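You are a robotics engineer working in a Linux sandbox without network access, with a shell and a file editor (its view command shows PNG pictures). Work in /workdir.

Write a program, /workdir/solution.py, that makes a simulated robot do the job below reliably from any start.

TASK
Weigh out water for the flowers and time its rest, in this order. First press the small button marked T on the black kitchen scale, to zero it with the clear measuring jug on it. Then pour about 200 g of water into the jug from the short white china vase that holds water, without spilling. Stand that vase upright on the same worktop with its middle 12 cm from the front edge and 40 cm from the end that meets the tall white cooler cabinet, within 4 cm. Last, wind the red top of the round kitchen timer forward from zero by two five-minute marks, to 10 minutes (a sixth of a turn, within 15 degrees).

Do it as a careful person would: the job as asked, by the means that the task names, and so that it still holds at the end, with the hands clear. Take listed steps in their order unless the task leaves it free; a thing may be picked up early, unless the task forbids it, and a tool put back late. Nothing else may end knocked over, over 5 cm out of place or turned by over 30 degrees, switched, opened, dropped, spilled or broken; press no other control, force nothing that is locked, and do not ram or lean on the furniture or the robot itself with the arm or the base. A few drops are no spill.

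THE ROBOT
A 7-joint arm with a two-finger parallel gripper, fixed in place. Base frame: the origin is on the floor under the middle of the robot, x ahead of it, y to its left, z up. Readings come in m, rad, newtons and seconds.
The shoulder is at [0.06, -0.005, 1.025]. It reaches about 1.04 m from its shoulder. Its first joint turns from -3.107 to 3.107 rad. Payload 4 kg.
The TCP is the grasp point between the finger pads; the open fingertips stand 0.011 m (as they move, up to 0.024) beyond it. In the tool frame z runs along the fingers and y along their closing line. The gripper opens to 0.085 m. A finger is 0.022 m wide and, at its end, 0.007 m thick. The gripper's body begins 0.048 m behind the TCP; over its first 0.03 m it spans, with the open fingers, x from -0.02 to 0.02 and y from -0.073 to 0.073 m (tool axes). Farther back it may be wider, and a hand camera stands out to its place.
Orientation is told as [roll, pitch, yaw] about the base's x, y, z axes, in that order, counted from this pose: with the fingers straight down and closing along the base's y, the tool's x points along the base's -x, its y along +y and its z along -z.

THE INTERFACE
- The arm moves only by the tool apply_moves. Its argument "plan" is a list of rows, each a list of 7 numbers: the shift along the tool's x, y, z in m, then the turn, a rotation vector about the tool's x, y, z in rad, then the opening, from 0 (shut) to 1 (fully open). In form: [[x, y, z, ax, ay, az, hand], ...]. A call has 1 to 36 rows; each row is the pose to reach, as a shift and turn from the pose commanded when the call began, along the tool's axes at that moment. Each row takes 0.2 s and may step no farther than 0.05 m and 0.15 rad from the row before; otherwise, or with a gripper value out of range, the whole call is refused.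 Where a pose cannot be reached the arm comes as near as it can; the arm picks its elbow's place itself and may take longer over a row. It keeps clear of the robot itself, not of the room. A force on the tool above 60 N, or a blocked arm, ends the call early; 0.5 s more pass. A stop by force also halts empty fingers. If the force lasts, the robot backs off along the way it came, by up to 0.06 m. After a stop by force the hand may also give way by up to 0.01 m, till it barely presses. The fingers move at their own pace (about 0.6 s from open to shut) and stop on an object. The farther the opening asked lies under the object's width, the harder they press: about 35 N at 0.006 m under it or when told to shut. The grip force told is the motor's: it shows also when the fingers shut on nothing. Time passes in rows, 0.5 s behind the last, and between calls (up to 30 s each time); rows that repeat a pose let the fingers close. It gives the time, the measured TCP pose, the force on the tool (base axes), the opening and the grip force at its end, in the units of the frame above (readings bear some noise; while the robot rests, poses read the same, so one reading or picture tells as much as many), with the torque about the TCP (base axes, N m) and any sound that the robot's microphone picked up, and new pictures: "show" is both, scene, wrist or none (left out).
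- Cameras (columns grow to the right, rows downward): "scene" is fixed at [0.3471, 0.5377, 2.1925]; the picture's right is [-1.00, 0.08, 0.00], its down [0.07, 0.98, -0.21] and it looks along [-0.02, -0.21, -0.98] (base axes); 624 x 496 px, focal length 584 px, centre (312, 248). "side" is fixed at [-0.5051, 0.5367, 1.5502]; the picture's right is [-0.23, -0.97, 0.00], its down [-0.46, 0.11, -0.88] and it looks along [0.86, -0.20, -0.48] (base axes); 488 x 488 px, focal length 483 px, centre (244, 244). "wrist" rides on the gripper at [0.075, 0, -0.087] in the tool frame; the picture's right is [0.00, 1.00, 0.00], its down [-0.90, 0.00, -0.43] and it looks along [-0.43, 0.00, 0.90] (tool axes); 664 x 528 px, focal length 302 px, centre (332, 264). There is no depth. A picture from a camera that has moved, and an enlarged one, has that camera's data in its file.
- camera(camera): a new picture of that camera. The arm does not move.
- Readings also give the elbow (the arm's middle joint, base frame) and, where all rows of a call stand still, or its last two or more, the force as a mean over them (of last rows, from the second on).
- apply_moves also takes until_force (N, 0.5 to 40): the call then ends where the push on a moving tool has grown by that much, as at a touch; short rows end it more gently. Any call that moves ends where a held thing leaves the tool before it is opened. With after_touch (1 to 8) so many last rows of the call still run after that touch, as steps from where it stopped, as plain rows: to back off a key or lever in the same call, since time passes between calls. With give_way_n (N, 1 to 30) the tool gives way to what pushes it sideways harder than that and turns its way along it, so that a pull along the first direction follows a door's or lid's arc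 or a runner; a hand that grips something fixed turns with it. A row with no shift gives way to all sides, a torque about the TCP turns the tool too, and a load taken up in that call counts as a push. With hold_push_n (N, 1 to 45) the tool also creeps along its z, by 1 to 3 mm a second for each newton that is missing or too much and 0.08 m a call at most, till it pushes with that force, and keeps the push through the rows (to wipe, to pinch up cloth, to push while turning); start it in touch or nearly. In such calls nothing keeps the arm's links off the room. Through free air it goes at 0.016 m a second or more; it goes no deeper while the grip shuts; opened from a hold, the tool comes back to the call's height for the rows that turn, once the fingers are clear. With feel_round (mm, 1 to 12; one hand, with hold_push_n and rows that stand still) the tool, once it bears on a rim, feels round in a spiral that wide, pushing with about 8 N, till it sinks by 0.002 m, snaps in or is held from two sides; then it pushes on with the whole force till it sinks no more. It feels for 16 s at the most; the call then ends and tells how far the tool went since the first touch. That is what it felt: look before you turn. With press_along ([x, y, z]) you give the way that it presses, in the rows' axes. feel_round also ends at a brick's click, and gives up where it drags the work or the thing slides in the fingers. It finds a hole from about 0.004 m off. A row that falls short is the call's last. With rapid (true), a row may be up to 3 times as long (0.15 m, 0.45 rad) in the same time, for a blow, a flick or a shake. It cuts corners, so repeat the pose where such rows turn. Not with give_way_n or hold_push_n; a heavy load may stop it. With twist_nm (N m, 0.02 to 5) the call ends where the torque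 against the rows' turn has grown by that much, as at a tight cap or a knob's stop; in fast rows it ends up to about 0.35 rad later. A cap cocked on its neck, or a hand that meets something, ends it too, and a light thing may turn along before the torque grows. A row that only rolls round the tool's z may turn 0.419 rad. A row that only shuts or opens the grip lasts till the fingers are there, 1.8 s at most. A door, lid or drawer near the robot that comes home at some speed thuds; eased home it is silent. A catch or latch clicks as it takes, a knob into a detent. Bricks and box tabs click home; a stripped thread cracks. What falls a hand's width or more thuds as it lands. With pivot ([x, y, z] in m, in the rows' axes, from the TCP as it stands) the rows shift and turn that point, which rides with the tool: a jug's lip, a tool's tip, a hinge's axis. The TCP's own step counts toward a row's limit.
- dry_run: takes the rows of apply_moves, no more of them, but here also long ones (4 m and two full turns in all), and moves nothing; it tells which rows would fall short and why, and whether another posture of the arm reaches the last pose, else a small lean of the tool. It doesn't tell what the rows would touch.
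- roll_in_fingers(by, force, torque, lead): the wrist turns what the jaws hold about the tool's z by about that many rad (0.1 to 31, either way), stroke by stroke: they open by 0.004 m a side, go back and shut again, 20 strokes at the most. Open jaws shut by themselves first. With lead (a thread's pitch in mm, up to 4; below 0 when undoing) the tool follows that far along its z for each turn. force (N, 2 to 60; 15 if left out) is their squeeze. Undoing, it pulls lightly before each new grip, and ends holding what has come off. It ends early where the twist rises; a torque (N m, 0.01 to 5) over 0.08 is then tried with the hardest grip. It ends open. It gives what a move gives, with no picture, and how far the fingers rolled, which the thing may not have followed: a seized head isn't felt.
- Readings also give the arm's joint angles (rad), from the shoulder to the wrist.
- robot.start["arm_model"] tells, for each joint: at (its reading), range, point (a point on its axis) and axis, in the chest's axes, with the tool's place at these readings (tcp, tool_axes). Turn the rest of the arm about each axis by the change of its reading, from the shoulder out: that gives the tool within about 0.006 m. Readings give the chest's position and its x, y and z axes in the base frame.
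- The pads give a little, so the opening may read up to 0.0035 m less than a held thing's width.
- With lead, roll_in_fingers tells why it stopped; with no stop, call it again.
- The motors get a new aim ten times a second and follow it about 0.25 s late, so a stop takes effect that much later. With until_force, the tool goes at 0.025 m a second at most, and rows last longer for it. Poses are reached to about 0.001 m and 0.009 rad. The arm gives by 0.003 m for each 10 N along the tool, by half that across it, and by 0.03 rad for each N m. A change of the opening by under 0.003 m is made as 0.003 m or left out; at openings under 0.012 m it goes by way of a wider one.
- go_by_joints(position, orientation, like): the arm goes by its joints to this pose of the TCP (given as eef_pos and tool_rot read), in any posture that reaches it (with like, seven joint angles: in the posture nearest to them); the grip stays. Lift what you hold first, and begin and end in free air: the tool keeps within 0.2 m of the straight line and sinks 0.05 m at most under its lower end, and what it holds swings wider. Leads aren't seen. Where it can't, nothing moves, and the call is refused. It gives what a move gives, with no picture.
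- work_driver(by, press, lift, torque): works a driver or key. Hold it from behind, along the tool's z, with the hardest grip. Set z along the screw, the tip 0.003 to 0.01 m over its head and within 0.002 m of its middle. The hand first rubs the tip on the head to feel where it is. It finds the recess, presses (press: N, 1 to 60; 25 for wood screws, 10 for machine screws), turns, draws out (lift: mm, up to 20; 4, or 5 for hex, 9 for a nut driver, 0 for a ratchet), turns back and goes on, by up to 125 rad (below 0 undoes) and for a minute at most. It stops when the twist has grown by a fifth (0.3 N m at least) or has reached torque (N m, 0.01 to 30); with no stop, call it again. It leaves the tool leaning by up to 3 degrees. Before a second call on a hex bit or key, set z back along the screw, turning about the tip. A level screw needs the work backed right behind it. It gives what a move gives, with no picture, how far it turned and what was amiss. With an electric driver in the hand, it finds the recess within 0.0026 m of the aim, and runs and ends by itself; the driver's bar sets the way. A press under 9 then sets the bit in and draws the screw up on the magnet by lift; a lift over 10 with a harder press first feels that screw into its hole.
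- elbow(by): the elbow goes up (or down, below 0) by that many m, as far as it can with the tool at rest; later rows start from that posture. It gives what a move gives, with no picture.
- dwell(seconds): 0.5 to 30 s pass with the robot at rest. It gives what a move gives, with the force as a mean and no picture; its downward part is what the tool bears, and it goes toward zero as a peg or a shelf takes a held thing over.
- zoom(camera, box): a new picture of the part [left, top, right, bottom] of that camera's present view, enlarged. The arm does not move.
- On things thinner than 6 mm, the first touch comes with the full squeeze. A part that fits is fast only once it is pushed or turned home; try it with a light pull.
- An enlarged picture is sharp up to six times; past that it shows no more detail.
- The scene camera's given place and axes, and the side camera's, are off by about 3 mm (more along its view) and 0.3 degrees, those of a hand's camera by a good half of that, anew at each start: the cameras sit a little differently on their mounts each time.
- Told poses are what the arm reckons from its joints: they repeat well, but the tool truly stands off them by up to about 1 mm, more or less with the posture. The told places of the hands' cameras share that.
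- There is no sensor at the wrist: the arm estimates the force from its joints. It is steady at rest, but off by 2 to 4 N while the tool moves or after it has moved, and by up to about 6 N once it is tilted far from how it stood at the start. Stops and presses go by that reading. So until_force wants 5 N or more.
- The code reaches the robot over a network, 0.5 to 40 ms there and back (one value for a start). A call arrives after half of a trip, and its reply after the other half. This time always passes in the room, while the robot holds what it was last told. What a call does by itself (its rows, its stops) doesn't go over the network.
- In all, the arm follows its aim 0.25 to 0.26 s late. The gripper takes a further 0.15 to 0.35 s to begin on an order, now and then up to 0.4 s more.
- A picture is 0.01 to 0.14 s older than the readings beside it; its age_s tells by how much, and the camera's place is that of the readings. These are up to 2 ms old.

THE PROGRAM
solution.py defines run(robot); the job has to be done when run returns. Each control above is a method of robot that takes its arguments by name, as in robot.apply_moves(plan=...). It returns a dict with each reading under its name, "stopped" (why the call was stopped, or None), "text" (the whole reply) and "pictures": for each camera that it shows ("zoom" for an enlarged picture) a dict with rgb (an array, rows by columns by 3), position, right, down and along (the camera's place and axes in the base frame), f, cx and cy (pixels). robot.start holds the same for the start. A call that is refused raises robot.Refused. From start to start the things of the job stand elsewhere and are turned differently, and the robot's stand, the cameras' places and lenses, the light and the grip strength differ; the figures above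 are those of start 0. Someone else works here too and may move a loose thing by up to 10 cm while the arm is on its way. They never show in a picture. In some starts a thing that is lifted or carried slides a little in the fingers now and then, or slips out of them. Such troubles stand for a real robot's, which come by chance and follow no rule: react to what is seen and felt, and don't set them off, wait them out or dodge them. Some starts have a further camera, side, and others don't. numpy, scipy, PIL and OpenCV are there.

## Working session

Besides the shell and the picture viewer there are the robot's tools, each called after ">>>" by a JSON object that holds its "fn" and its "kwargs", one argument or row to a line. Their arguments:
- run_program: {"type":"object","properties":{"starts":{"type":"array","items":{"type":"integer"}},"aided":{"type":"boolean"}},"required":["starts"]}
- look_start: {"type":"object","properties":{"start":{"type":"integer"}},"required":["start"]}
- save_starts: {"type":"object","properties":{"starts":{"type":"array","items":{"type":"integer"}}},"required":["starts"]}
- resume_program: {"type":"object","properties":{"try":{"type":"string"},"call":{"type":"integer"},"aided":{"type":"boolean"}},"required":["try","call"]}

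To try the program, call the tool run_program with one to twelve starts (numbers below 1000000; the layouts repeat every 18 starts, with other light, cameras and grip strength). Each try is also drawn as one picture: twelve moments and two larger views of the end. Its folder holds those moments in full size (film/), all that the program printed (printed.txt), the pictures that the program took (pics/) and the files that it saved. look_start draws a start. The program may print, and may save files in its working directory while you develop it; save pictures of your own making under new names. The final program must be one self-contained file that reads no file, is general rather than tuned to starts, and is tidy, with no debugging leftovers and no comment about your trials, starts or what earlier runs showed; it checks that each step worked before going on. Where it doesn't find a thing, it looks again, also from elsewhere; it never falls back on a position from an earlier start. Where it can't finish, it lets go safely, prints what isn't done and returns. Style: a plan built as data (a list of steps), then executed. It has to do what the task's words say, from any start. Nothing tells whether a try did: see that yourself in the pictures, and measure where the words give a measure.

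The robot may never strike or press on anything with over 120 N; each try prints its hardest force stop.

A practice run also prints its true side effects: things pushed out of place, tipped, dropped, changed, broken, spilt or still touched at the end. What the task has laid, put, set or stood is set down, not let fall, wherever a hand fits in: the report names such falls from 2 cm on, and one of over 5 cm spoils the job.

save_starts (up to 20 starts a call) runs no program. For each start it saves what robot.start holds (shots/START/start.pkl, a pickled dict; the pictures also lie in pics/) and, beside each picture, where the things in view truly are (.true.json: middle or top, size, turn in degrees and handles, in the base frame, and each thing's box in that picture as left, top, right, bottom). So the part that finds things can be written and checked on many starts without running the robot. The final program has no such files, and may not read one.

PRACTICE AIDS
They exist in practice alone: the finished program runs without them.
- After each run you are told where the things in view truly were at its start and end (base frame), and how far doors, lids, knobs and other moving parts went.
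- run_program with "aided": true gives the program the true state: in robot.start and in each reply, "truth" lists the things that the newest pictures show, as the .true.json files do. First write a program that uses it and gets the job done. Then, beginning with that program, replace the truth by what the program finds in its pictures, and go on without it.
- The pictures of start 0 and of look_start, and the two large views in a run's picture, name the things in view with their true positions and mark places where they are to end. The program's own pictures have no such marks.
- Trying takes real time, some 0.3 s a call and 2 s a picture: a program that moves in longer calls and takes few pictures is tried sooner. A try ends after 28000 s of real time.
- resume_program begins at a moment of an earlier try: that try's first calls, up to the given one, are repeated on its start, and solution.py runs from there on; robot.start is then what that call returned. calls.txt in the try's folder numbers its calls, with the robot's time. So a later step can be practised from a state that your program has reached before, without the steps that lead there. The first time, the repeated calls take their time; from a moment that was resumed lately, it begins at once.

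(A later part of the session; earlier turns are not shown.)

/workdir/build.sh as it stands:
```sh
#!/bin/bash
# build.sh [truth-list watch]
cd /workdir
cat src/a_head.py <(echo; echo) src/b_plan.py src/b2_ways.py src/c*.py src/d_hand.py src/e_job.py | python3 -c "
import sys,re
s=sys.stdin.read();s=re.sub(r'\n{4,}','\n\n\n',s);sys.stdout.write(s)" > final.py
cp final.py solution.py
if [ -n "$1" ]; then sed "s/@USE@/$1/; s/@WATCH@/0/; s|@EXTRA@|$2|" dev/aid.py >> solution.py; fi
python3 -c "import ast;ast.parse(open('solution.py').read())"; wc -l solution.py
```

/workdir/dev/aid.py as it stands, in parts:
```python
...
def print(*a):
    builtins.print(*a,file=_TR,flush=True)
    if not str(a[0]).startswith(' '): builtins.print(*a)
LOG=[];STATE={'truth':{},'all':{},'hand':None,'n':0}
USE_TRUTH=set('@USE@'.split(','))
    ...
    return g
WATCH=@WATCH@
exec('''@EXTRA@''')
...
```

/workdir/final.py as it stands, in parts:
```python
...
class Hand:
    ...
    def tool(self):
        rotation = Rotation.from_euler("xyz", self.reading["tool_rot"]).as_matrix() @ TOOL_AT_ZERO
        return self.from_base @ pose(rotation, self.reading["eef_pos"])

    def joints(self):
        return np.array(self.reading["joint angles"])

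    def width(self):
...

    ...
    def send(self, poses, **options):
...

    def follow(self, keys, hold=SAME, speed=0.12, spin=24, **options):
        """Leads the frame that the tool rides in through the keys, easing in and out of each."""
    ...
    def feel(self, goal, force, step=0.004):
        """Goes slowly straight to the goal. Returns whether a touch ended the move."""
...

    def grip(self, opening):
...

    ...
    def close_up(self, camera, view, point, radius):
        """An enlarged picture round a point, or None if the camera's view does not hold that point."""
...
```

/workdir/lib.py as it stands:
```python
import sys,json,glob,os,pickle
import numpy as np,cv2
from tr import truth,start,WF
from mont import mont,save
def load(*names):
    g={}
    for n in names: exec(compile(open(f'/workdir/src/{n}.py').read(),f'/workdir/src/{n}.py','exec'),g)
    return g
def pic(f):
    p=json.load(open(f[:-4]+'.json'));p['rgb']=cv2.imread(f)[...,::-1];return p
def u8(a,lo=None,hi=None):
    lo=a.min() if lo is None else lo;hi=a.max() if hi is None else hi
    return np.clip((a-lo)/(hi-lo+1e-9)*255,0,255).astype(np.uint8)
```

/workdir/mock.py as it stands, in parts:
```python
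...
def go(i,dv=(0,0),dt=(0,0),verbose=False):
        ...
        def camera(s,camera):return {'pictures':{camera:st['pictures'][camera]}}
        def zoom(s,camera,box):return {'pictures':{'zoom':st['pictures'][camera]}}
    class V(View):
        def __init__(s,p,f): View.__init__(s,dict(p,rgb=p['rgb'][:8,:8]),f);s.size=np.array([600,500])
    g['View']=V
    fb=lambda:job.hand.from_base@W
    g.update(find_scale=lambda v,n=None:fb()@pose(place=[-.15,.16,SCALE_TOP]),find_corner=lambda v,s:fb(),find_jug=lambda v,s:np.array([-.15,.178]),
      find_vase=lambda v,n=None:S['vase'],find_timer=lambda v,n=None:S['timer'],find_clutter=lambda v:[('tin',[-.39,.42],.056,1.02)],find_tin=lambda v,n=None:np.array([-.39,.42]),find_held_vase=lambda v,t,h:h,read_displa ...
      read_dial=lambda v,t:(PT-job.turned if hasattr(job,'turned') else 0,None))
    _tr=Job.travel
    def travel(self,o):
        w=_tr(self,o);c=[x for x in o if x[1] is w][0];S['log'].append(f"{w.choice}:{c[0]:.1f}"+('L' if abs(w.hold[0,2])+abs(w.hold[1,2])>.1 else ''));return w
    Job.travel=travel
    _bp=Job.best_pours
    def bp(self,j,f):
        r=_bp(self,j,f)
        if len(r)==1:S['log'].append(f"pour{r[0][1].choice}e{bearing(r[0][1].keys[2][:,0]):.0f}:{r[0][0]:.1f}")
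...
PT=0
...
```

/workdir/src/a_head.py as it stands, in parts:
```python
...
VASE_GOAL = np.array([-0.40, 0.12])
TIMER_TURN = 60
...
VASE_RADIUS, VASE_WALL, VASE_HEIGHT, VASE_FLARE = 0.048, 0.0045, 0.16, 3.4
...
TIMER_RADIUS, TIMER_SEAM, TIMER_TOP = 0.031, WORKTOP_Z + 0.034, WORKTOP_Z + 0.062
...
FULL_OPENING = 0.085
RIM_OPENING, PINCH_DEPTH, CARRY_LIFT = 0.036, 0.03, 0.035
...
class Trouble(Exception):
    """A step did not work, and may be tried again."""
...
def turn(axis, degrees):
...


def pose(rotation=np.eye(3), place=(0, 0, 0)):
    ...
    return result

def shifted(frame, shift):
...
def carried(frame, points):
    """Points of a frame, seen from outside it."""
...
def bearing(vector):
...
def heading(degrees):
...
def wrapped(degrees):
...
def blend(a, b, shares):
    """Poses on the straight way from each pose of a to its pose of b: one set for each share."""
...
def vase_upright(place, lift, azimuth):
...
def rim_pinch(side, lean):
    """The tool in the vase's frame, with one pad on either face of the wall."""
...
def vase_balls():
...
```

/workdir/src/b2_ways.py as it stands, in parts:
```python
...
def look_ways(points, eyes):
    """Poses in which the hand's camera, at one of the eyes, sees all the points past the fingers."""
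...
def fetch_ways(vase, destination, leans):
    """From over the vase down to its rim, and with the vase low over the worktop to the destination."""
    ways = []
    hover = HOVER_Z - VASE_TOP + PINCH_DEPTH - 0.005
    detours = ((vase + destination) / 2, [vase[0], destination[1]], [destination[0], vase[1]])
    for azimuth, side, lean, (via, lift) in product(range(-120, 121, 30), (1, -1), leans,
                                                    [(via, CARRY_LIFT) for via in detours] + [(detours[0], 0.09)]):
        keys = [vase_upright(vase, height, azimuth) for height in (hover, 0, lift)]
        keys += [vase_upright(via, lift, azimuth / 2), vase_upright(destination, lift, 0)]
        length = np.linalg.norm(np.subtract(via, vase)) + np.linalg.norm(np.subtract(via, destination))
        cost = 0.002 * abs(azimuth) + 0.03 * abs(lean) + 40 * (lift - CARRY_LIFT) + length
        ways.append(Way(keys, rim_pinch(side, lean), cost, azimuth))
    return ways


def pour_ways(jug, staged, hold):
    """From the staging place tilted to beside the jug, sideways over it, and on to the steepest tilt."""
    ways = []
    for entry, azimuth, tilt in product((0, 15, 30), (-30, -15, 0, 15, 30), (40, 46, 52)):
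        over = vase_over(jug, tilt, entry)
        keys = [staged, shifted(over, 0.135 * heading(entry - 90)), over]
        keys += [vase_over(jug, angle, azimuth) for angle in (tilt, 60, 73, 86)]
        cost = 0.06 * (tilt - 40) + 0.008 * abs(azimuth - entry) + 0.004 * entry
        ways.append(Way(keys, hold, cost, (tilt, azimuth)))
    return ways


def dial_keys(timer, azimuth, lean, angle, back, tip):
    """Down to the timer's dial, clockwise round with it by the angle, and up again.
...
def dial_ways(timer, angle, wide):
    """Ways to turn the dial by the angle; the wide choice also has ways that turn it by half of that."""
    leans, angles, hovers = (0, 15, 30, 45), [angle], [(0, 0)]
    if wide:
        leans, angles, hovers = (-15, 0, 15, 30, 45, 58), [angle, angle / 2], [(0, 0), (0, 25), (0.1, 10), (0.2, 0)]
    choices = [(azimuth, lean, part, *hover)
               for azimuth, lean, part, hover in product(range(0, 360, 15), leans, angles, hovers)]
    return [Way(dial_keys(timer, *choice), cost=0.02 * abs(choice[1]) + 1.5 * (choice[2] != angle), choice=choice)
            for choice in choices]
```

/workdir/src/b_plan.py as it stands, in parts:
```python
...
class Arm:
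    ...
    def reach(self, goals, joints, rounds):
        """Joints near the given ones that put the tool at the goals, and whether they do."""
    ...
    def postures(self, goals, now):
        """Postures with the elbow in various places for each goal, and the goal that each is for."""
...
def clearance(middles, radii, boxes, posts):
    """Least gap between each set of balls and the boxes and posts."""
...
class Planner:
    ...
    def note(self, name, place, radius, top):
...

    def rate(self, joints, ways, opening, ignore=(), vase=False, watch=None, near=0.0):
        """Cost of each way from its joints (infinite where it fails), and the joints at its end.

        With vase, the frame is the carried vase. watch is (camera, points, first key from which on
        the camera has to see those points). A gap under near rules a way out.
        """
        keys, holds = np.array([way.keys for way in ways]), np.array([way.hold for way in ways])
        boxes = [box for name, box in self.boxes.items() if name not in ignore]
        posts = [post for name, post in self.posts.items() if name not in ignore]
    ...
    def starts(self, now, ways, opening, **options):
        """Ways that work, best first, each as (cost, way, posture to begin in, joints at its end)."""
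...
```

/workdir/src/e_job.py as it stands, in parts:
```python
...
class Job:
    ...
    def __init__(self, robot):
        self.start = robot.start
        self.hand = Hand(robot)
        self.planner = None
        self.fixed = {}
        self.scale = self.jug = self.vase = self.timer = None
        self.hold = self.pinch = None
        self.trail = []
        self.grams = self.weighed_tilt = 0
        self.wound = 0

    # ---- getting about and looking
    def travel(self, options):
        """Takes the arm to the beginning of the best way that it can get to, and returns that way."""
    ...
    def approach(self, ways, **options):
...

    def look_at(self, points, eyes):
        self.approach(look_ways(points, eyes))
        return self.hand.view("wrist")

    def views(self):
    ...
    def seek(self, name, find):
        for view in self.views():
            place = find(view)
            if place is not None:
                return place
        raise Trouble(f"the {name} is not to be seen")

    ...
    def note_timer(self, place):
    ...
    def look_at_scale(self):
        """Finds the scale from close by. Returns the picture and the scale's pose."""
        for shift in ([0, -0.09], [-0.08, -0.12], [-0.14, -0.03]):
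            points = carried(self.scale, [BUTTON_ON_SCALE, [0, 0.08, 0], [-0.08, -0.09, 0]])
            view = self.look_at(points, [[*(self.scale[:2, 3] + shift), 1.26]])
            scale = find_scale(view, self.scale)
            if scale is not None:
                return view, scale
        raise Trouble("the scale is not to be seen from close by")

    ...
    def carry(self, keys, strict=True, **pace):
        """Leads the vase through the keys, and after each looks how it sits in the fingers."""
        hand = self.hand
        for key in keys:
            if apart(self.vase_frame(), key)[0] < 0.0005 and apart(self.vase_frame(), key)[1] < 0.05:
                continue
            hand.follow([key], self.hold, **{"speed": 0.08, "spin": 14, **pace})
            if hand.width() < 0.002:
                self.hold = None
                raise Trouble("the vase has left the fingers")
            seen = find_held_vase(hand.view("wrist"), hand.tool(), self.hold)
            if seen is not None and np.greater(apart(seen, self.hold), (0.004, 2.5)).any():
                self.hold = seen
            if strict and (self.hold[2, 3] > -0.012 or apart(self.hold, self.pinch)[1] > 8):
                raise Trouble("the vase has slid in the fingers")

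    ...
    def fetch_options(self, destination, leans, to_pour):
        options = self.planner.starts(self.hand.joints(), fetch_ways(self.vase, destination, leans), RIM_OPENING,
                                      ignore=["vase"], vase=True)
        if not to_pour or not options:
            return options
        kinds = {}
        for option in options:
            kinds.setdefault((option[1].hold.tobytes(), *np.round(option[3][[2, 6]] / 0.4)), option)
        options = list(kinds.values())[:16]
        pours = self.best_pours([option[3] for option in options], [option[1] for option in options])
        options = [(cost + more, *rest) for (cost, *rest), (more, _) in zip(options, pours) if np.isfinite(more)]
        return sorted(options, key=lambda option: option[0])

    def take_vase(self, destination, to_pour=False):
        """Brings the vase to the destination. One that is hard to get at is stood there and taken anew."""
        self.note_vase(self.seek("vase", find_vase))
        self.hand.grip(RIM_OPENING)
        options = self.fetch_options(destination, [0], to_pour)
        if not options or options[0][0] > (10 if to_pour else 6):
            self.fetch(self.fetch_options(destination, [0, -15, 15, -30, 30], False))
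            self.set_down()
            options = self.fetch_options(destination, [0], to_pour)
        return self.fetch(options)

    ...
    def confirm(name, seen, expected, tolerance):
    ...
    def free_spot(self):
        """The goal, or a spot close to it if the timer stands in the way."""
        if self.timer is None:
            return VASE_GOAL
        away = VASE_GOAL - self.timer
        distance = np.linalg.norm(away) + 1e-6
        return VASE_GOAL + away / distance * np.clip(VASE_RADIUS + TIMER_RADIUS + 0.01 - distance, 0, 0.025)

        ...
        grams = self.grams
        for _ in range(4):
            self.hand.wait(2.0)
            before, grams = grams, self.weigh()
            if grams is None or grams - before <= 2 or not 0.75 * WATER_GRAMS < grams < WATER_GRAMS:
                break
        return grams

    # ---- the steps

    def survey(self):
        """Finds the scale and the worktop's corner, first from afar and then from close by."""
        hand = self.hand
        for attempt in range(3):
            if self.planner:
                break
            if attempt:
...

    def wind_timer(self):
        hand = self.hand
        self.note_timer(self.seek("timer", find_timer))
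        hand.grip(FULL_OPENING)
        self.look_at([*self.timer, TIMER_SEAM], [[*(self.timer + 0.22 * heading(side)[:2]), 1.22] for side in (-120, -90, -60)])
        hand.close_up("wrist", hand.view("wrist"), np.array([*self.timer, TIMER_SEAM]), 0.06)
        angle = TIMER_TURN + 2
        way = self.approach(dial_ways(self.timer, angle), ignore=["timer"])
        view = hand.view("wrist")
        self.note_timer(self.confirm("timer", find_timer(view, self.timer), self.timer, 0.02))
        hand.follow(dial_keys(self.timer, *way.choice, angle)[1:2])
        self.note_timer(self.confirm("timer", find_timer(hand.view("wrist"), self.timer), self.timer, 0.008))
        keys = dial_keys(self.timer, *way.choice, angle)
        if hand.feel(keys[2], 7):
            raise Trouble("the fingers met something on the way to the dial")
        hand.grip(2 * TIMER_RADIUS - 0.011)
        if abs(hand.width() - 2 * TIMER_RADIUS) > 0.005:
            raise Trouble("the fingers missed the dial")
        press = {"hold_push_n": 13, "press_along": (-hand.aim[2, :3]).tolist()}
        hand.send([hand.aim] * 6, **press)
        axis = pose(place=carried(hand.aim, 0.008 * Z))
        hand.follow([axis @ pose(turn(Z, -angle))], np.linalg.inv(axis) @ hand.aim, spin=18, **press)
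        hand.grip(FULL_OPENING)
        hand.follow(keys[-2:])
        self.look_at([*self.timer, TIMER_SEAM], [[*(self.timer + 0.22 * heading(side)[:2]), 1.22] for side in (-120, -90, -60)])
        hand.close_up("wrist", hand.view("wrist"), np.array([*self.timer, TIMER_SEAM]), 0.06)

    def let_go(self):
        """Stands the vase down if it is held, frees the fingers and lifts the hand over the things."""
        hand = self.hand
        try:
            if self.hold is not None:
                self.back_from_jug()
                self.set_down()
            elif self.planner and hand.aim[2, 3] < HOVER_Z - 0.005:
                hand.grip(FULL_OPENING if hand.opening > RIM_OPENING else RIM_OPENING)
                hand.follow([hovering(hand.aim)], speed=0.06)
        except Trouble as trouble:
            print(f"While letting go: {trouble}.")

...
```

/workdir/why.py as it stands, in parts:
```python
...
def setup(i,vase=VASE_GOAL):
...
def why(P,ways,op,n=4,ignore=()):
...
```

```bash
cd /workdir && python3 - <<'E'
import re
s=open('src/e_job.py').read()
a=s.index('    def wind_timer(self):');b=s.index('    def let_go(self):')
s=s[:a]+'''    def wind_timer(self):
        """Turns the dial stroke by stroke, and reads its marks before and after each."""
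        self.hand.grip(FULL_OPENING)
        self.note_timer(self.seek("timer", find_timer))
        for _ in range(4):
            self.read_timer()
            if abs(TIMER_TURN - self.wound) < 7:
                print(f"The timer's dial is wound by {self.wound:.0f} degrees.")
                return
            self.turn_dial(TIMER_TURN - self.wound + 2)
        raise Trouble("the dial does not follow the fingers")

'''+s[b:]
a=s.index('    # ---- the steps')
s=s[:a]+'''    # ---- handling the timer

    def read_timer(self):
        """Looks at the timer from close by and takes in how far its dial is wound, if its marks tell."""
        for radius, sides in ((0.22, (-120, -90, -60)), (0.17, range(-180, 1, 30))):
            middle = np.r_[self.timer, TIMER_SEAM]
            view = self.look_at(middle, [[*(self.timer + radius * heading(side)[:2]), 1.22] for side in sides], "timer")
            if view is None:
                continue
            self.note_timer(self.confirm("timer", find_timer(view, self.timer), self.timer, 0.03))
            zero = read_dial(self.hand.close_up("wrist", view, middle, 0.06), self.timer)
            if zero is not None:
                if self.strokes and self.pointer is not None:
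                    self.wound = wrapped(self.pointer - zero)
                self.pointer = zero + self.wound
                return

    def turn_dial(self, angle):
        """Grips the dial, presses the timer down so that its base stays, and turns by the angle or a part of it."""
        hand = self.hand
        for wide in (False, True):
            options = self.planner.starts(hand.joints(), dial_ways(self.timer, angle, wide), FULL_OPENING, ignore=["timer"])
            if options and options[0][0] < 2.5:
                break
        choice = self.travel(options).choice
        self.note_timer(self.confirm("timer", find_timer(hand.view("wrist"), self.timer), self.timer, 0.02))
        hand.follow(dial_keys(self.timer, *choice)[1:2])
        self.note_timer(self.confirm("timer", find_timer(hand.view("wrist"), self.timer), self.timer, 0.008))
        keys = dial_keys(self.timer, *choice)
        self.trail = keys[:2]
        if hand.feel(keys[2], 7):
            raise Trouble("the fingers met something on the way to the dial")
        hand.grip(2 * TIMER_RADIUS - 0.011)
        if abs(hand.width() - 2 * TIMER_RADIUS) > 0.005:
            raise Trouble("the fingers missed the dial")
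        press = {"hold_push_n": 13, "press_along": (-hand.aim[2, :3]).tolist()}
        hand.send([hand.aim] * 6, **press)
        axis, before = pose(place=carried(hand.aim, 0.008 * Z)), hand.tool()
        try:
            hand.follow([axis @ pose(turn(Z, -choice[2]))], np.linalg.inv(axis) @ hand.aim, spin=18, **press)
        finally:
            self.strokes += 1
            self.wound += wrapped(bearing(before[:, 1]) - bearing(hand.tool()[:, 1])) - 2
        self.trail = keys[:-3:-1]
        self.withdraw(FULL_OPENING)

    def withdraw(self, opening):
        """Opens the fingers and takes the empty hand back along its trail."""
        self.hand.grip(opening)
        trail, self.trail = self.trail, []
        if trail:
            self.hand.follow(trail[::-1])

'''+s[a:]
s=s.replace('''        self.wound = 0
''','''        self.pointer = None
        self.wound = self.strokes = 0
''')
s=s.replace('''    def look_at(self, points, eyes):
        self.approach(look_ways(points, eyes))
        return self.hand.view("wrist")
''','''    def look_at(self, points, eyes, name=None):
        """A picture of the points from one of the eyes, or None if none can be had."""
        eyes = [eye for eye in eyes if name is None or self.planner.sees(np.array(eye), points, name)]
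        ways = look_ways(points, eyes)
        options = self.planner.starts(self.hand.joints(), ways, self.hand.opening) if ways else []
        if not options:
            return None
        self.travel(options)
        return self.hand.view("wrist")
''')
s=s.replace('''            place = find(view)
''','''            place = view and find(view)
''')
s=s.replace('''            scale = find_scale(view, self.scale)
            if scale is not None:
                return view, scale''','''            scale = view and find_scale(view, self.scale)
            if scale is not None:
                return view, scale''')
s=s.replace('''        return VASE_GOAL + away / distance * np.clip(VASE_RADIUS + TIMER_RADIUS + 0.01 - distance, 0, 0.025)''','''        return VASE_GOAL + away / distance * np.clip(0.17 - distance, 0, 0.02)''')
s=s.replace('"""The goal, or a spot close to it if the timer stands in the way."""','"""The goal, or a spot close to it that leaves the hand more room at the timer."""')
s=s.replace('''                hand.grip(FULL_OPENING if hand.opening > RIM_OPENING else RIM_OPENING)
                hand.follow''','''                self.withdraw(FULL_OPENING if hand.opening > RIM_OPENING else RIM_OPENING)
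                hand.follow''')
s=s.replace('''                self.hold = None
                raise Trouble("the vase has left''','''                self.hold, self.trail = None, []
                raise Trouble("the vase has left''')
open('src/e_job.py','w').write(s)

s=open('src/b_plan.py').read()
s=s.replace('''    def rate(self, joints, ways''','''    def sees(self, eye, point, name):
        """Whether no other thing stands between an eye and a point of the named thing."""
        others = [post for other, post in self.posts.items() if other != name]
        return clearance(np.linspace(eye, point, 40), np.linspace(0, 0.015, 40), [], others) > 0

    def rate(self, joints, ways''')
open('src/b_plan.py','w').write(s)

s=open('dev/aid.py').read()
s=s.replace('WATCH=@WATCH@','''_dial=globals().get('read_dial')
def read_dial(view,timer):
    now=STATE['all'].get('dial',{}).get('now')
    g=(None if now is None else -now) if 'dial' in USE_TRUTH else _dial(view,timer)
    LOG[-1]['uses'].append(('dial',(timer,),now,g));print('     dial',g,'true now',now)
    return g
WATCH=@WATCH@''')
open('dev/aid.py','w').write(s)
s=open('mock.py').read()
s=s.replace("read_dial=lambda v,t:(PT-job.turned if hasattr(job,'turned') else 0,None)","read_dial=lambda v,t:-job.wound")
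open('mock.py','w').write(s)
E
./build.sh; OMP_NUM_THREADS=1 timeout 560 python3 mock.py
```

```text
1100 solution.py
0 [0 0] [0 0] 146s cpu 10 1.1 (180, 90, 40):1.7 0.9 0:3.6 pour(40, 0)e0:3.1 0.7 (105, 30, 62, 0, 0):1.3 0.7 [] 
1 [0 0] [0 0] 149s cpu 10 0.7 (0, 90, 40):1.6 0.7 -90:4.6 pour(40, 15)e0:3.5 1.3 (210, 0, 62, 0, 0):0.5 1.3 [] 
2 [0 0] [0 0] 140s cpu 9 0.8 (0, 90, 40):1.6 0.7 -90:6.6 pour(46, 0)e0:3.5 0.7 (105, 15, 62, 0, 0):0.8 0.9 [] 
3 [0 0] [0 0] 134s cpu 14 0.8 (0, 90, 40):1.6 0.7 -30:2.2 pour(40, 0)e0:1.5 0.6 (120, 58, 62, 0, 0):2.0 0.6 [] 
4 [0 0] [0 0] 134s cpu 9 0.7 (0, 90, 40):1.6 0.7 0:3.4 pour(40, 0)e0:2.9 0.6 (120, 15, 62, 0, 0):0.9 0.8 [] 
5 [0 0] [0 0] 141s cpu 10 1.0 (0, 90, 40):1.6 0.7 30:3.1 pour(40, 0)e0:2.3 0.7 (165, 0, 62, 0, 0):0.6 0.8 [] 
6 [0 0] [0 0] 153s cpu 11 1.3 (0, 90, 40):1.6 0.7 -60:2.6 pour(40, 0)e0:1.9 0.7 (105, 15, 62, 0, 0):1.3 0.8 [] 
7 [0 0] [0 0] 142s cpu 9 1.3 (0, 90, 40):1.6 0.7 -30:4.0 pour(40, 0)e0:3.4 0.5 (120, 15, 62, 0, 0):0.8 0.5 [] 
8 [0 0] [0 0] 143s cpu 17 0.8 (0, 90, 40):1.6 0.7 -60:4.8 pour(40, 0)e0:4.1 0.6 (90, 15, 62, 0.1, 10):1.6 0.6 [] 
9 [0 0] [0 0] 154s cpu 18 0.8 (0, 90, 40):1.6 0.7 -120:6.1 pour(40, 15)e0:1.8 0.6 (120, 0, 62, 0, 25):1.2 0.6 [] 
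11 [0 0] [0 0] 136s cpu 8 0.7 (0, 90, 40):1.6 0.7 -30:4.1 pour(40, 0)e0:3.5 0.7 (180, 0, 62, 0, 0):0.8 0.8 [] 
10 [0 0] [0 0] 147s cpu 15 1.2 (270, 90, 40):1.7 0.8 0:2.6 pour(40, 0)e0:2.2 0.6 (105, 15, 62, 0.1, 10):1.2 0.6 [] 
12 [0 0] [0 0] 149s cpu 7 0.8 (0, 90, 40):1.6 0.7 -120:3.2 pour(40, 0)e0:1.7 0.6 (120, 15, 62, 0, 0):0.6 0.5 [] 
13 [0 0] [0 0] 143s cpu 16 0.8 (0, 90, 40):1.7 0.7 -30:4.3 pour(40, 0)e0:3.5 0.6 (105, 15, 62, 0.1, 10):1.0 0.6 [] 
15 [0 0] [0 0] 146s cpu 13 1.0 (180, 90, 40):1.7 0.9 -60:2.2 pour(40, 0)e0:1.5 0.6 (120, 58, 62, 0, 0):2.1 0.7 [] 
16 [0 0] [0 0] 136s cpu 8 0.8 (180, 90, 40):1.7 0.9 -30:3.9 pour(40, 0)e0:3.4 0.6 (90, 30, 62, 0, 0):1.0 0.5 [] 
17 [0 0] [0 0] 144s cpu 8 1.1 (180, 90, 40):1.7 0.9 -30:2.4 pour(40, 0)e0:1.8 0.6 (165, 0, 62, 0, 0):0.7 0.9 [] 
14 [0 0] [0 0] 135s cpu 53 1.2 (270, 60, 40):1.9 1.1 0:0.4 -30:0.4 -30:0.4 -30:0.4 -30:0.4 ['Could not pour the water: there is no clear way for the arm.', 'Could not pour the water: there is no clear way for the arm.'] ['Not done: pour the water; stand the vase in its place; wind the timer.']
```

```bash
cd /workdir && cat > t.py <<'E'
from why import *
P,t=setup(14,None);print(P.arm.shoulder,P.posts)
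jug=np.array([-.15,.178]);stg=np.array([-.36,.09])
P.note('timer',t,.031,.972)
for side in(1,-1):
  for lean in (0,15,-15):
    ways=pour_ways(jug,vase_upright(stg,CARRY_LIFT,0),rim_pinch(side,lean))
    print(side,lean);why(P,ways,.006,3,ignore=['vase'])
E
python3 t.py
```

```text
[-0.75 -0.29  1.02] {'kettle': (-0.125, 0.472, 0.082, 0.0, 1.16), 'kettle handle': (-0.18, 0.378, 0.022, 0.0, 1.12), 'mast': (np.float64(-0.8580000000000001), np.float64(-0.10799999999999982), 0.03, 0.0, 1.55), 'head': (np.float64(-0.8300000000000001), np.float64(-0.09999999999999981), 0.09, 1.48, 1.6), 'jug': (-0.15, 0.178, 0.06, 0.0, 1.073), 'spout': (-0.09, 0.178, 0.012, 0.0, 1.073), 'handle': (-0.235, 0.178, 0.018, 0.0, 1.063), 'tin': (-0.39, 0.42, 0.056, 0.0, 1.02), 'vase': (np.float64(-0.5090000000000001), np.float64(0.11800000000000016), 0.048, 0.0, 1.07)}
1 0
  24 options
   (52, 30) 2.2 [ 0.7   0.7   0.05  0.75 -0.07  1.74  0.9 ] slack (0.14, 4, 1) [((0.036, 2, 0), 'jug'), ((0.045, 2, 0), 'cooler'), ((0.059, 2, 0), 'handle')]
   (52, 30) 2.2 [ 0.84  0.71  0.42  0.76 -0.31  1.76  1.02] slack (0.15, 4, 1) [((0.036, 2, 0), 'jug'), ((0.045, 2, 0), 'cooler'), ((0.059, 2, 0), 'handle')]
   (52, 30) 2.2 [ 0.62  0.71 -0.18  0.74  0.08  1.74  0.82] slack (0.14, 4, 1) [((0.036, 2, 0), 'jug'), ((0.045, 2, 0), 'cooler'), ((0.059, 2, 0), 'handle')]
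1 15
  77 options
   (52, 0) 1.6 [ 0.32  0.61 -0.53  1.03  0.06  1.43  0.82] slack (0.21, 4, 1) [((0.044, 14, 5), 'jug'), ((0.064, 14, 5), 'handle'), ((0.075, 17, 5), 'mast')]
   (52, 15) 1.6 [ 0.57  0.56  0.01  1.04 -0.26  1.45  1.02] slack (0.22, 4, 1) [((0.044, 14, 5), 'jug'), ((0.064, 2, 0), 'handle'), ((0.069, 2, 0), 'cooler')]
   (52, 15) 1.6 [ 0.45  0.57 -0.24  1.04 -0.11  1.44  0.93] slack (0.21, 4, 1) [((0.044, 14, 5), 'jug'), ((0.064, 2, 0), 'handle'), ((0.069, 2, 0), 'cooler')]
1 -15
  0 options
-1 0
  18 options
   (52, 30) 2.3 [ 0.76  0.7   0.2   0.75 -0.17  1.75 -2.2 ] slack (0.15, 4, 1) [((0.036, 0, 0), 'jug'), ((0.045, 0, 0), 'cooler'), ((0.059, 0, 0), 'handle')]
   (52, 30) 2.3 [ 0.79  0.7   0.28  0.75 -0.22  1.75 -2.17] slack (0.15, 4, 1) [((0.036, 0, 0), 'jug'), ((0.045, 0, 0), 'cooler'), ((0.059, 0, 0), 'handle')]
   (52, 30) 2.3 [ 0.86  0.72  0.5   0.76 -0.35  1.77 -2.1 ] slack (0.15, 4, 1) [((0.036, 0, 0), 'jug'), ((0.045, 0, 0), 'cooler'), ((0.059, 0, 0), 'handle')]
-1 15
  56 options
   (52, 0) 1.7 [ 0.93  0.61  0.75  1.06 -0.67  1.58 -1.88] slack (0.23, 4, 1) [((0.044, 13, 5), 'jug'), ((0.044, 17, 5), 'mast'), ((0.064, 13, 5), 'handle')]
   (52, 15) 1.7 [ 0.66  0.55  0.17  1.05 -0.35  1.47 -2.07] slack (0.22, 4, 1) [((0.044, 13, 5), 'jug'), ((0.064, 0, 0), 'handle'), ((0.069, 0, 0), 'cooler')]
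   (52, 15) 1.7 [ 0.67  0.56  0.21  1.05 -0.37  1.48 -2.06] slack (0.22, 4, 1) [((0.044, 13, 5), 'jug'), ((0.064, 0, 0), 'handle'), ((0.069, 0, 0), 'cooler')]
-1 -15
  0 options
```

View /workdir/shots/14/pics/000_scene.png

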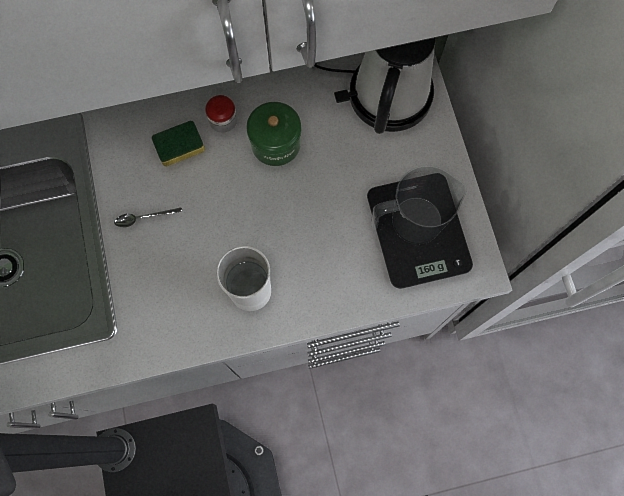

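```bash
cd /workdir && cat > t.py <<'E'
from why import *
P,t=setup(14,None)
jug=np.array([-.15,.178]);stg=np.array([-.36,.09])
P.note('timer',t,.031,.972)
q0=np.array([0,.4,0,1.2,0,1.5,0])
for side in(1,-1):
  for lean in (0,8,15):
    ways=pour_ways(jug,vase_upright(stg,CARRY_LIFT,0),rim_pinch(side,lean))
    o=P.starts(q0,ways,.006,ignore=['vase'],vase=True);print(side,lean,len(o),[(round(c,1),w.choice,round(bearing(w.keys[2][:,0]))) for c,w,f,l in o[:4]])
L=vase_balls()
for w in pour_ways(jug,vase_upright(stg,CARRY_LIFT,0),rim_pinch(1,0)):
  if w.choice[1]==30:
    r=[]
    for k in range(len(w.keys)-1):
        g=(9,)
        for F in blend(w.keys[k],w.keys[k+1],np.linspace(0,1,11)):
            for n,p in P.posts.items():
                if n!='vase': g=min(g,(round(float(clearance(carried(F,L[:,:3]),L[:,3],[],[p])),3),n))
        r.append(g)
    q=P.arm.postures(np.array([w.keys[0]@w.hold]),q0)[0][3:4];ok=[]
    for k in w.keys:
        q,rr=P.arm.reach((k@w.hold)[None],q,20);ok.append((bool(rr[0]),round(float(q[0,3]),2)))
    print(w.choice,round(bearing(w.keys[2][:,0])),r,ok)
E
python3 t.py
```

```text
1 0 0 []
1 8 18 [(np.float64(3.3), (52, 0), 0), (np.float64(3.4), (52, 0), 0), (np.float64(3.4), (52, 0), 0), (np.float64(3.4), (52, 15), 0)]
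1 15 26 [(np.float64(2.8), (52, 0), 0), (np.float64(2.8), (52, 15), 0), (np.float64(2.9), (52, 15), 0), (np.float64(2.9), (52, 0), 0)]
-1 0 0 []
-1 8 14 [(np.float64(3.5), (52, 15), 0), (np.float64(3.5), (52, 15), 0), (np.float64(3.5), (52, 15), 0), (np.float64(3.5), (52, 15), 0)]
-1 15 18 [(np.float64(2.9), (52, 0), 0), (np.float64(2.9), (52, 0), 0), (np.float64(2.9), (52, 15), 0), (np.float64(2.9), (52, 15), 0)]
(40, 30) 0 [(0.014, 'jug'), (0.018, 'spout'), (0.018, 'spout'), (0.024, 'jug'), (0.023, 'jug'), (0.018, 'jug')] [(True, 0.74), (False, 0.03), (False, 0.03), (False, 0.03), (True, 0.9), (True, 1.31), (True, 1.58)]
(46, 30) 0 [(0.014, 'jug'), (0.019, 'spout'), (0.019, 'spout'), (0.024, 'jug'), (0.023, 'jug'), (0.018, 'jug')] [(True, 0.74), (True, 0.57), (False, 0.03), (False, 0.03), (True, 0.9), (True, 1.3), (True, 1.59)]
(52, 30) 0 [(0.012, 'jug'), (0.021, 'spout'), (0.021, 'spout'), (0.024, 'jug'), (0.023, 'jug'), (0.018, 'jug')] [(True, 0.74), (True, 0.85), (False, 0.03), (True, 0.48), (True, 0.89), (True, 1.3), (True, 1.59)]
(40, 30) 15 [(-0.005, 'jug'), (0.019, 'spout'), (0.021, 'spout'), (0.024, 'jug'), (0.023, 'jug'), (0.018, 'jug')] [(True, 0.74), (False, 0.03), (False, 0.03), (False, 0.03), (True, 0.9), (True, 1.31), (True, 1.58)]
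(46, 30) 15 [(-0.006, 'jug'), (0.02, 'spout'), (0.022, 'spout'), (0.024, 'jug'), (0.023, 'jug'), (0.018, 'jug')] [(True, 0.74), (True, 0.39), (False, 0.03), (False, 0.03), (True, 0.9), (True, 1.3), (True, 1.59)]
(52, 30) 15 [(-0.006, 'jug'), (0.022, 'spout'), (0.023, 'spout'), (0.024, 'jug'), (0.023, 'jug'), (0.018, 'jug')] [(True, 0.74), (True, 0.76), (True, 0.34), (True, 0.48), (True, 0.89), (True, 1.3), (True, 1.59)]
(40, 30) 30 [(-0.026, 'jug'), (0.024, 'spout'), (0.027, 'jug'), (0.024, 'jug'), (0.023, 'jug'), (0.018, 'jug')] [(True, 0.74), (False, 0.03), (False, 0.03), (False, 0.03), (True, 0.9), (True, 1.3), (True, 1.58)]
(46, 30) 30 [(-0.026, 'jug'), (0.025, 'spout'), (0.028, 'jug'), (0.024, 'jug'), (0.023, 'jug'), (0.018, 'jug')] [(True, 0.74), (False, 0.03), (False, 0.03), (False, 0.03), (True, 0.9), (True, 1.3), (True, 1.59)]
(52, 30) 30 [(-0.027, 'jug'), (0.024, 'spout'), (0.026, 'jug'), (0.024, 'jug'), (0.023, 'jug'), (0.018, 'jug')] [(True, 0.74), (True, 0.54), (True, 0.48), (True, 0.48), (True, 0.89), (True, 1.3), (True, 1.59)]
```

```bash
cd /workdir && python3 - <<'E'
s=open('src/b2_ways.py').read()
s=s.replace("shifted(over, 0.135 * heading(entry - 90)), over]","shifted(over, -(0.135 + 0.001 * entry) * Y), over]")
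s=s.replace("product((0, 15, 30), (-30, -15, 0, 15, 30), (40, 46, 52))","product((0, 15, 30), (0, 15, 30), (40, 46, 52))")
open('src/b2_ways.py','w').write(s)
E
python3 t.py | head -7
```

```text
1 0 11 [(np.float64(5.8), (52, 30), 15), (np.float64(5.8), (52, 30), 15), (np.float64(5.8), (52, 15), 15), (np.float64(5.8), (52, 15), 15)]
1 8 37 [(np.float64(3.3), (52, 0), 0), (np.float64(3.4), (52, 0), 0), (np.float64(3.4), (52, 0), 0), (np.float64(3.4), (52, 15), 0)]
1 15 37 [(np.float64(2.8), (52, 0), 0), (np.float64(2.8), (52, 15), 0), (np.float64(2.9), (52, 15), 0), (np.float64(2.9), (52, 0), 0)]
-1 0 9 [(np.float64(5.7), (52, 15), 15), (np.float64(5.8), (52, 15), 15), (np.float64(5.8), (52, 30), 15), (np.float64(5.9), (52, 30), 15)]
-1 8 27 [(np.float64(3.5), (52, 15), 0), (np.float64(3.5), (52, 15), 0), (np.float64(3.5), (52, 15), 0), (np.float64(3.5), (52, 15), 0)]
-1 15 28 [(np.float64(2.9), (52, 0), 0), (np.float64(2.9), (52, 0), 0), (np.float64(2.9), (52, 15), 0), (np.float64(2.9), (52, 15), 0)]
(40, 30) 0 [(0.014, 'jug'), (0.018, 'spout'), (0.018, 'spout'), (0.024, 'jug'), (0.023, 'jug'), (0.018, 'jug')] [(True, 0.74), (False, 0.03), (False, 0.03), (False, 0.03), (True, 0.9), (True, 1.31), (True, 1.58)]
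```

```bash
cd /workdir && python3 - <<'E'
s=open('src/b2_ways.py').read()
s=s.replace("0.03 * abs(lean) + 40","0.15 * abs(lean) + 40")
open('src/b2_ways.py','w').write(s)
s=open('src/e_job.py').read()
s=s.replace("self.fetch_options(destination, [0], to_pour)","self.fetch_options(destination, [0, -8, 8], to_pour)")
s=s.replace("options = list(kinds.values())[:16]","options = list(kinds.values())[:30]")
open('src/e_job.py','w').write(s)
E
./build.sh; OMP_NUM_THREADS=1 timeout 560 python3 mock.py
```

```text
1100 solution.py
0 [0 0] [0 0] 146s cpu 10 1.1 (180, 90, 40):1.7 0.9 0:3.6 pour(40, 0)e0:3.1 0.7 (105, 30, 62, 0, 0):1.3 0.7 [] 
1 [0 0] [0 0] 149s cpu 12 0.7 (0, 90, 40):1.6 0.7 -90:4.6 pour(40, 15)e0:3.5 1.3 (210, 0, 62, 0, 0):0.5 1.3 [] 
2 [0 0] [0 0] 141s cpu 10 0.8 (0, 90, 40):1.6 0.7 -60:6.0L pour(40, 0)e0:3.3 0.6 (105, 15, 62, 0, 0):0.8 0.9 [] 
3 [0 0] [0 0] 134s cpu 16 0.8 (0, 90, 40):1.6 0.7 -30:2.2 pour(40, 0)e0:1.5 0.6 (120, 58, 62, 0, 0):2.0 0.6 [] 
4 [0 0] [0 0] 134s cpu 12 0.7 (0, 90, 40):1.6 0.7 0:3.4 pour(40, 0)e0:2.9 0.6 (120, 15, 62, 0, 0):0.9 0.8 [] 
5 [0 0] [0 0] 141s cpu 12 1.0 (0, 90, 40):1.6 0.7 30:3.1 pour(40, 0)e0:2.3 0.7 (165, 0, 62, 0, 0):0.6 0.8 [] 
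6 [0 0] [0 0] 153s cpu 10 1.3 (0, 90, 40):1.6 0.7 -60:2.6 pour(40, 0)e0:1.9 0.7 (105, 15, 62, 0, 0):1.3 0.8 [] 
7 [0 0] [0 0] 142s cpu 12 1.3 (0, 90, 40):1.6 0.7 -30:4.0 pour(40, 0)e0:3.4 0.5 (120, 15, 62, 0, 0):0.8 0.5 [] 
8 [0 0] [0 0] 143s cpu 18 0.8 (0, 90, 40):1.6 0.7 -60:4.8 pour(40, 0)e0:4.1 0.6 (90, 15, 62, 0.1, 10):1.6 0.6 [] 
9 [0 0] [0 0] 144s cpu 21 0.8 (0, 90, 40):1.6 0.7 -90:5.6L pour(40, 0)e0:1.2 0.6 (30, 0, 62, 0, 25):1.1 0.5 [] 
10 [0 0] [0 0] 147s cpu 20 1.2 (270, 90, 40):1.7 0.8 0:2.6 pour(40, 0)e0:2.2 0.6 (105, 15, 62, 0.1, 10):1.2 0.6 [] 
11 [0 0] [0 0] 136s cpu 12 0.7 (0, 90, 40):1.6 0.7 -30:4.1 pour(40, 0)e0:3.5 0.7 (180, 0, 62, 0, 0):0.8 0.8 [] 
12 [0 0] [0 0] 149s cpu 9 0.8 (0, 90, 40):1.6 0.7 -120:3.2 pour(40, 0)e0:1.7 0.6 (120, 15, 62, 0, 0):0.6 0.5 [] 
13 [0 0] [0 0] 143s cpu 24 0.8 (0, 90, 40):1.7 0.7 -30:4.3 pour(40, 0)e0:3.5 0.6 (105, 15, 62, 0.1, 10):1.0 0.6 [] 
14 [0 0] [0 0] 187s cpu 28 1.2 (270, 60, 40):1.9 1.1 0:4.5L pour(52, 0)e0:2.9 0.5 (30, 58, 31.0, 0, 25):7.0 0.9 (30, 58, np.float64(16.50000003532128), 0, 25):5.0 0.8 (30, 58, np.float64(18.500000038220804), 0, 25):3.6 0.8 [] 
15 [0 0] [0 0] 146s cpu 14 1.0 (180, 90, 40):1.7 0.9 -60:2.2 pour(40, 0)e0:1.5 0.6 (120, 58, 62, 0, 0):2.1 0.7 [] 
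16 [0 0] [0 0] 136s cpu 12 0.8 (180, 90, 40):1.7 0.9 -30:3.9 pour(40, 0)e0:3.4 0.6 (90, 30, 62, 0, 0):1.0 0.5 [] 
17 [0 0] [0 0] 144s cpu 11 1.1 (180, 90, 40):1.7 0.9 -30:2.4 pour(40, 0)e0:1.8 0.6 (165, 0, 62, 0, 0):0.7 0.9 [] 
```

```bash
cd /workdir && python3 - <<'E'
s=open('src/b2_ways.py').read()
s=s.replace("""        leans, angles, hovers = (-15, 0, 15, 30, 45, 58), [angle, angle / 2], [(0, 0), (0, 25), (0.1, 10), (0.2, 0)]
""","""        leans, hovers = (-15, 0, 15, 30, 45, 58), [(0, 0), (0, 25), (0.1, 10), (0.2, 0)]
        angles += [angle / 2 + 1] if angle > 40 else []
""")
open('src/b2_ways.py','w').write(s)
E
./build.sh scale,corner,jug,vase,timer,clutter,held,dial
```

```text
1209 solution.py
```

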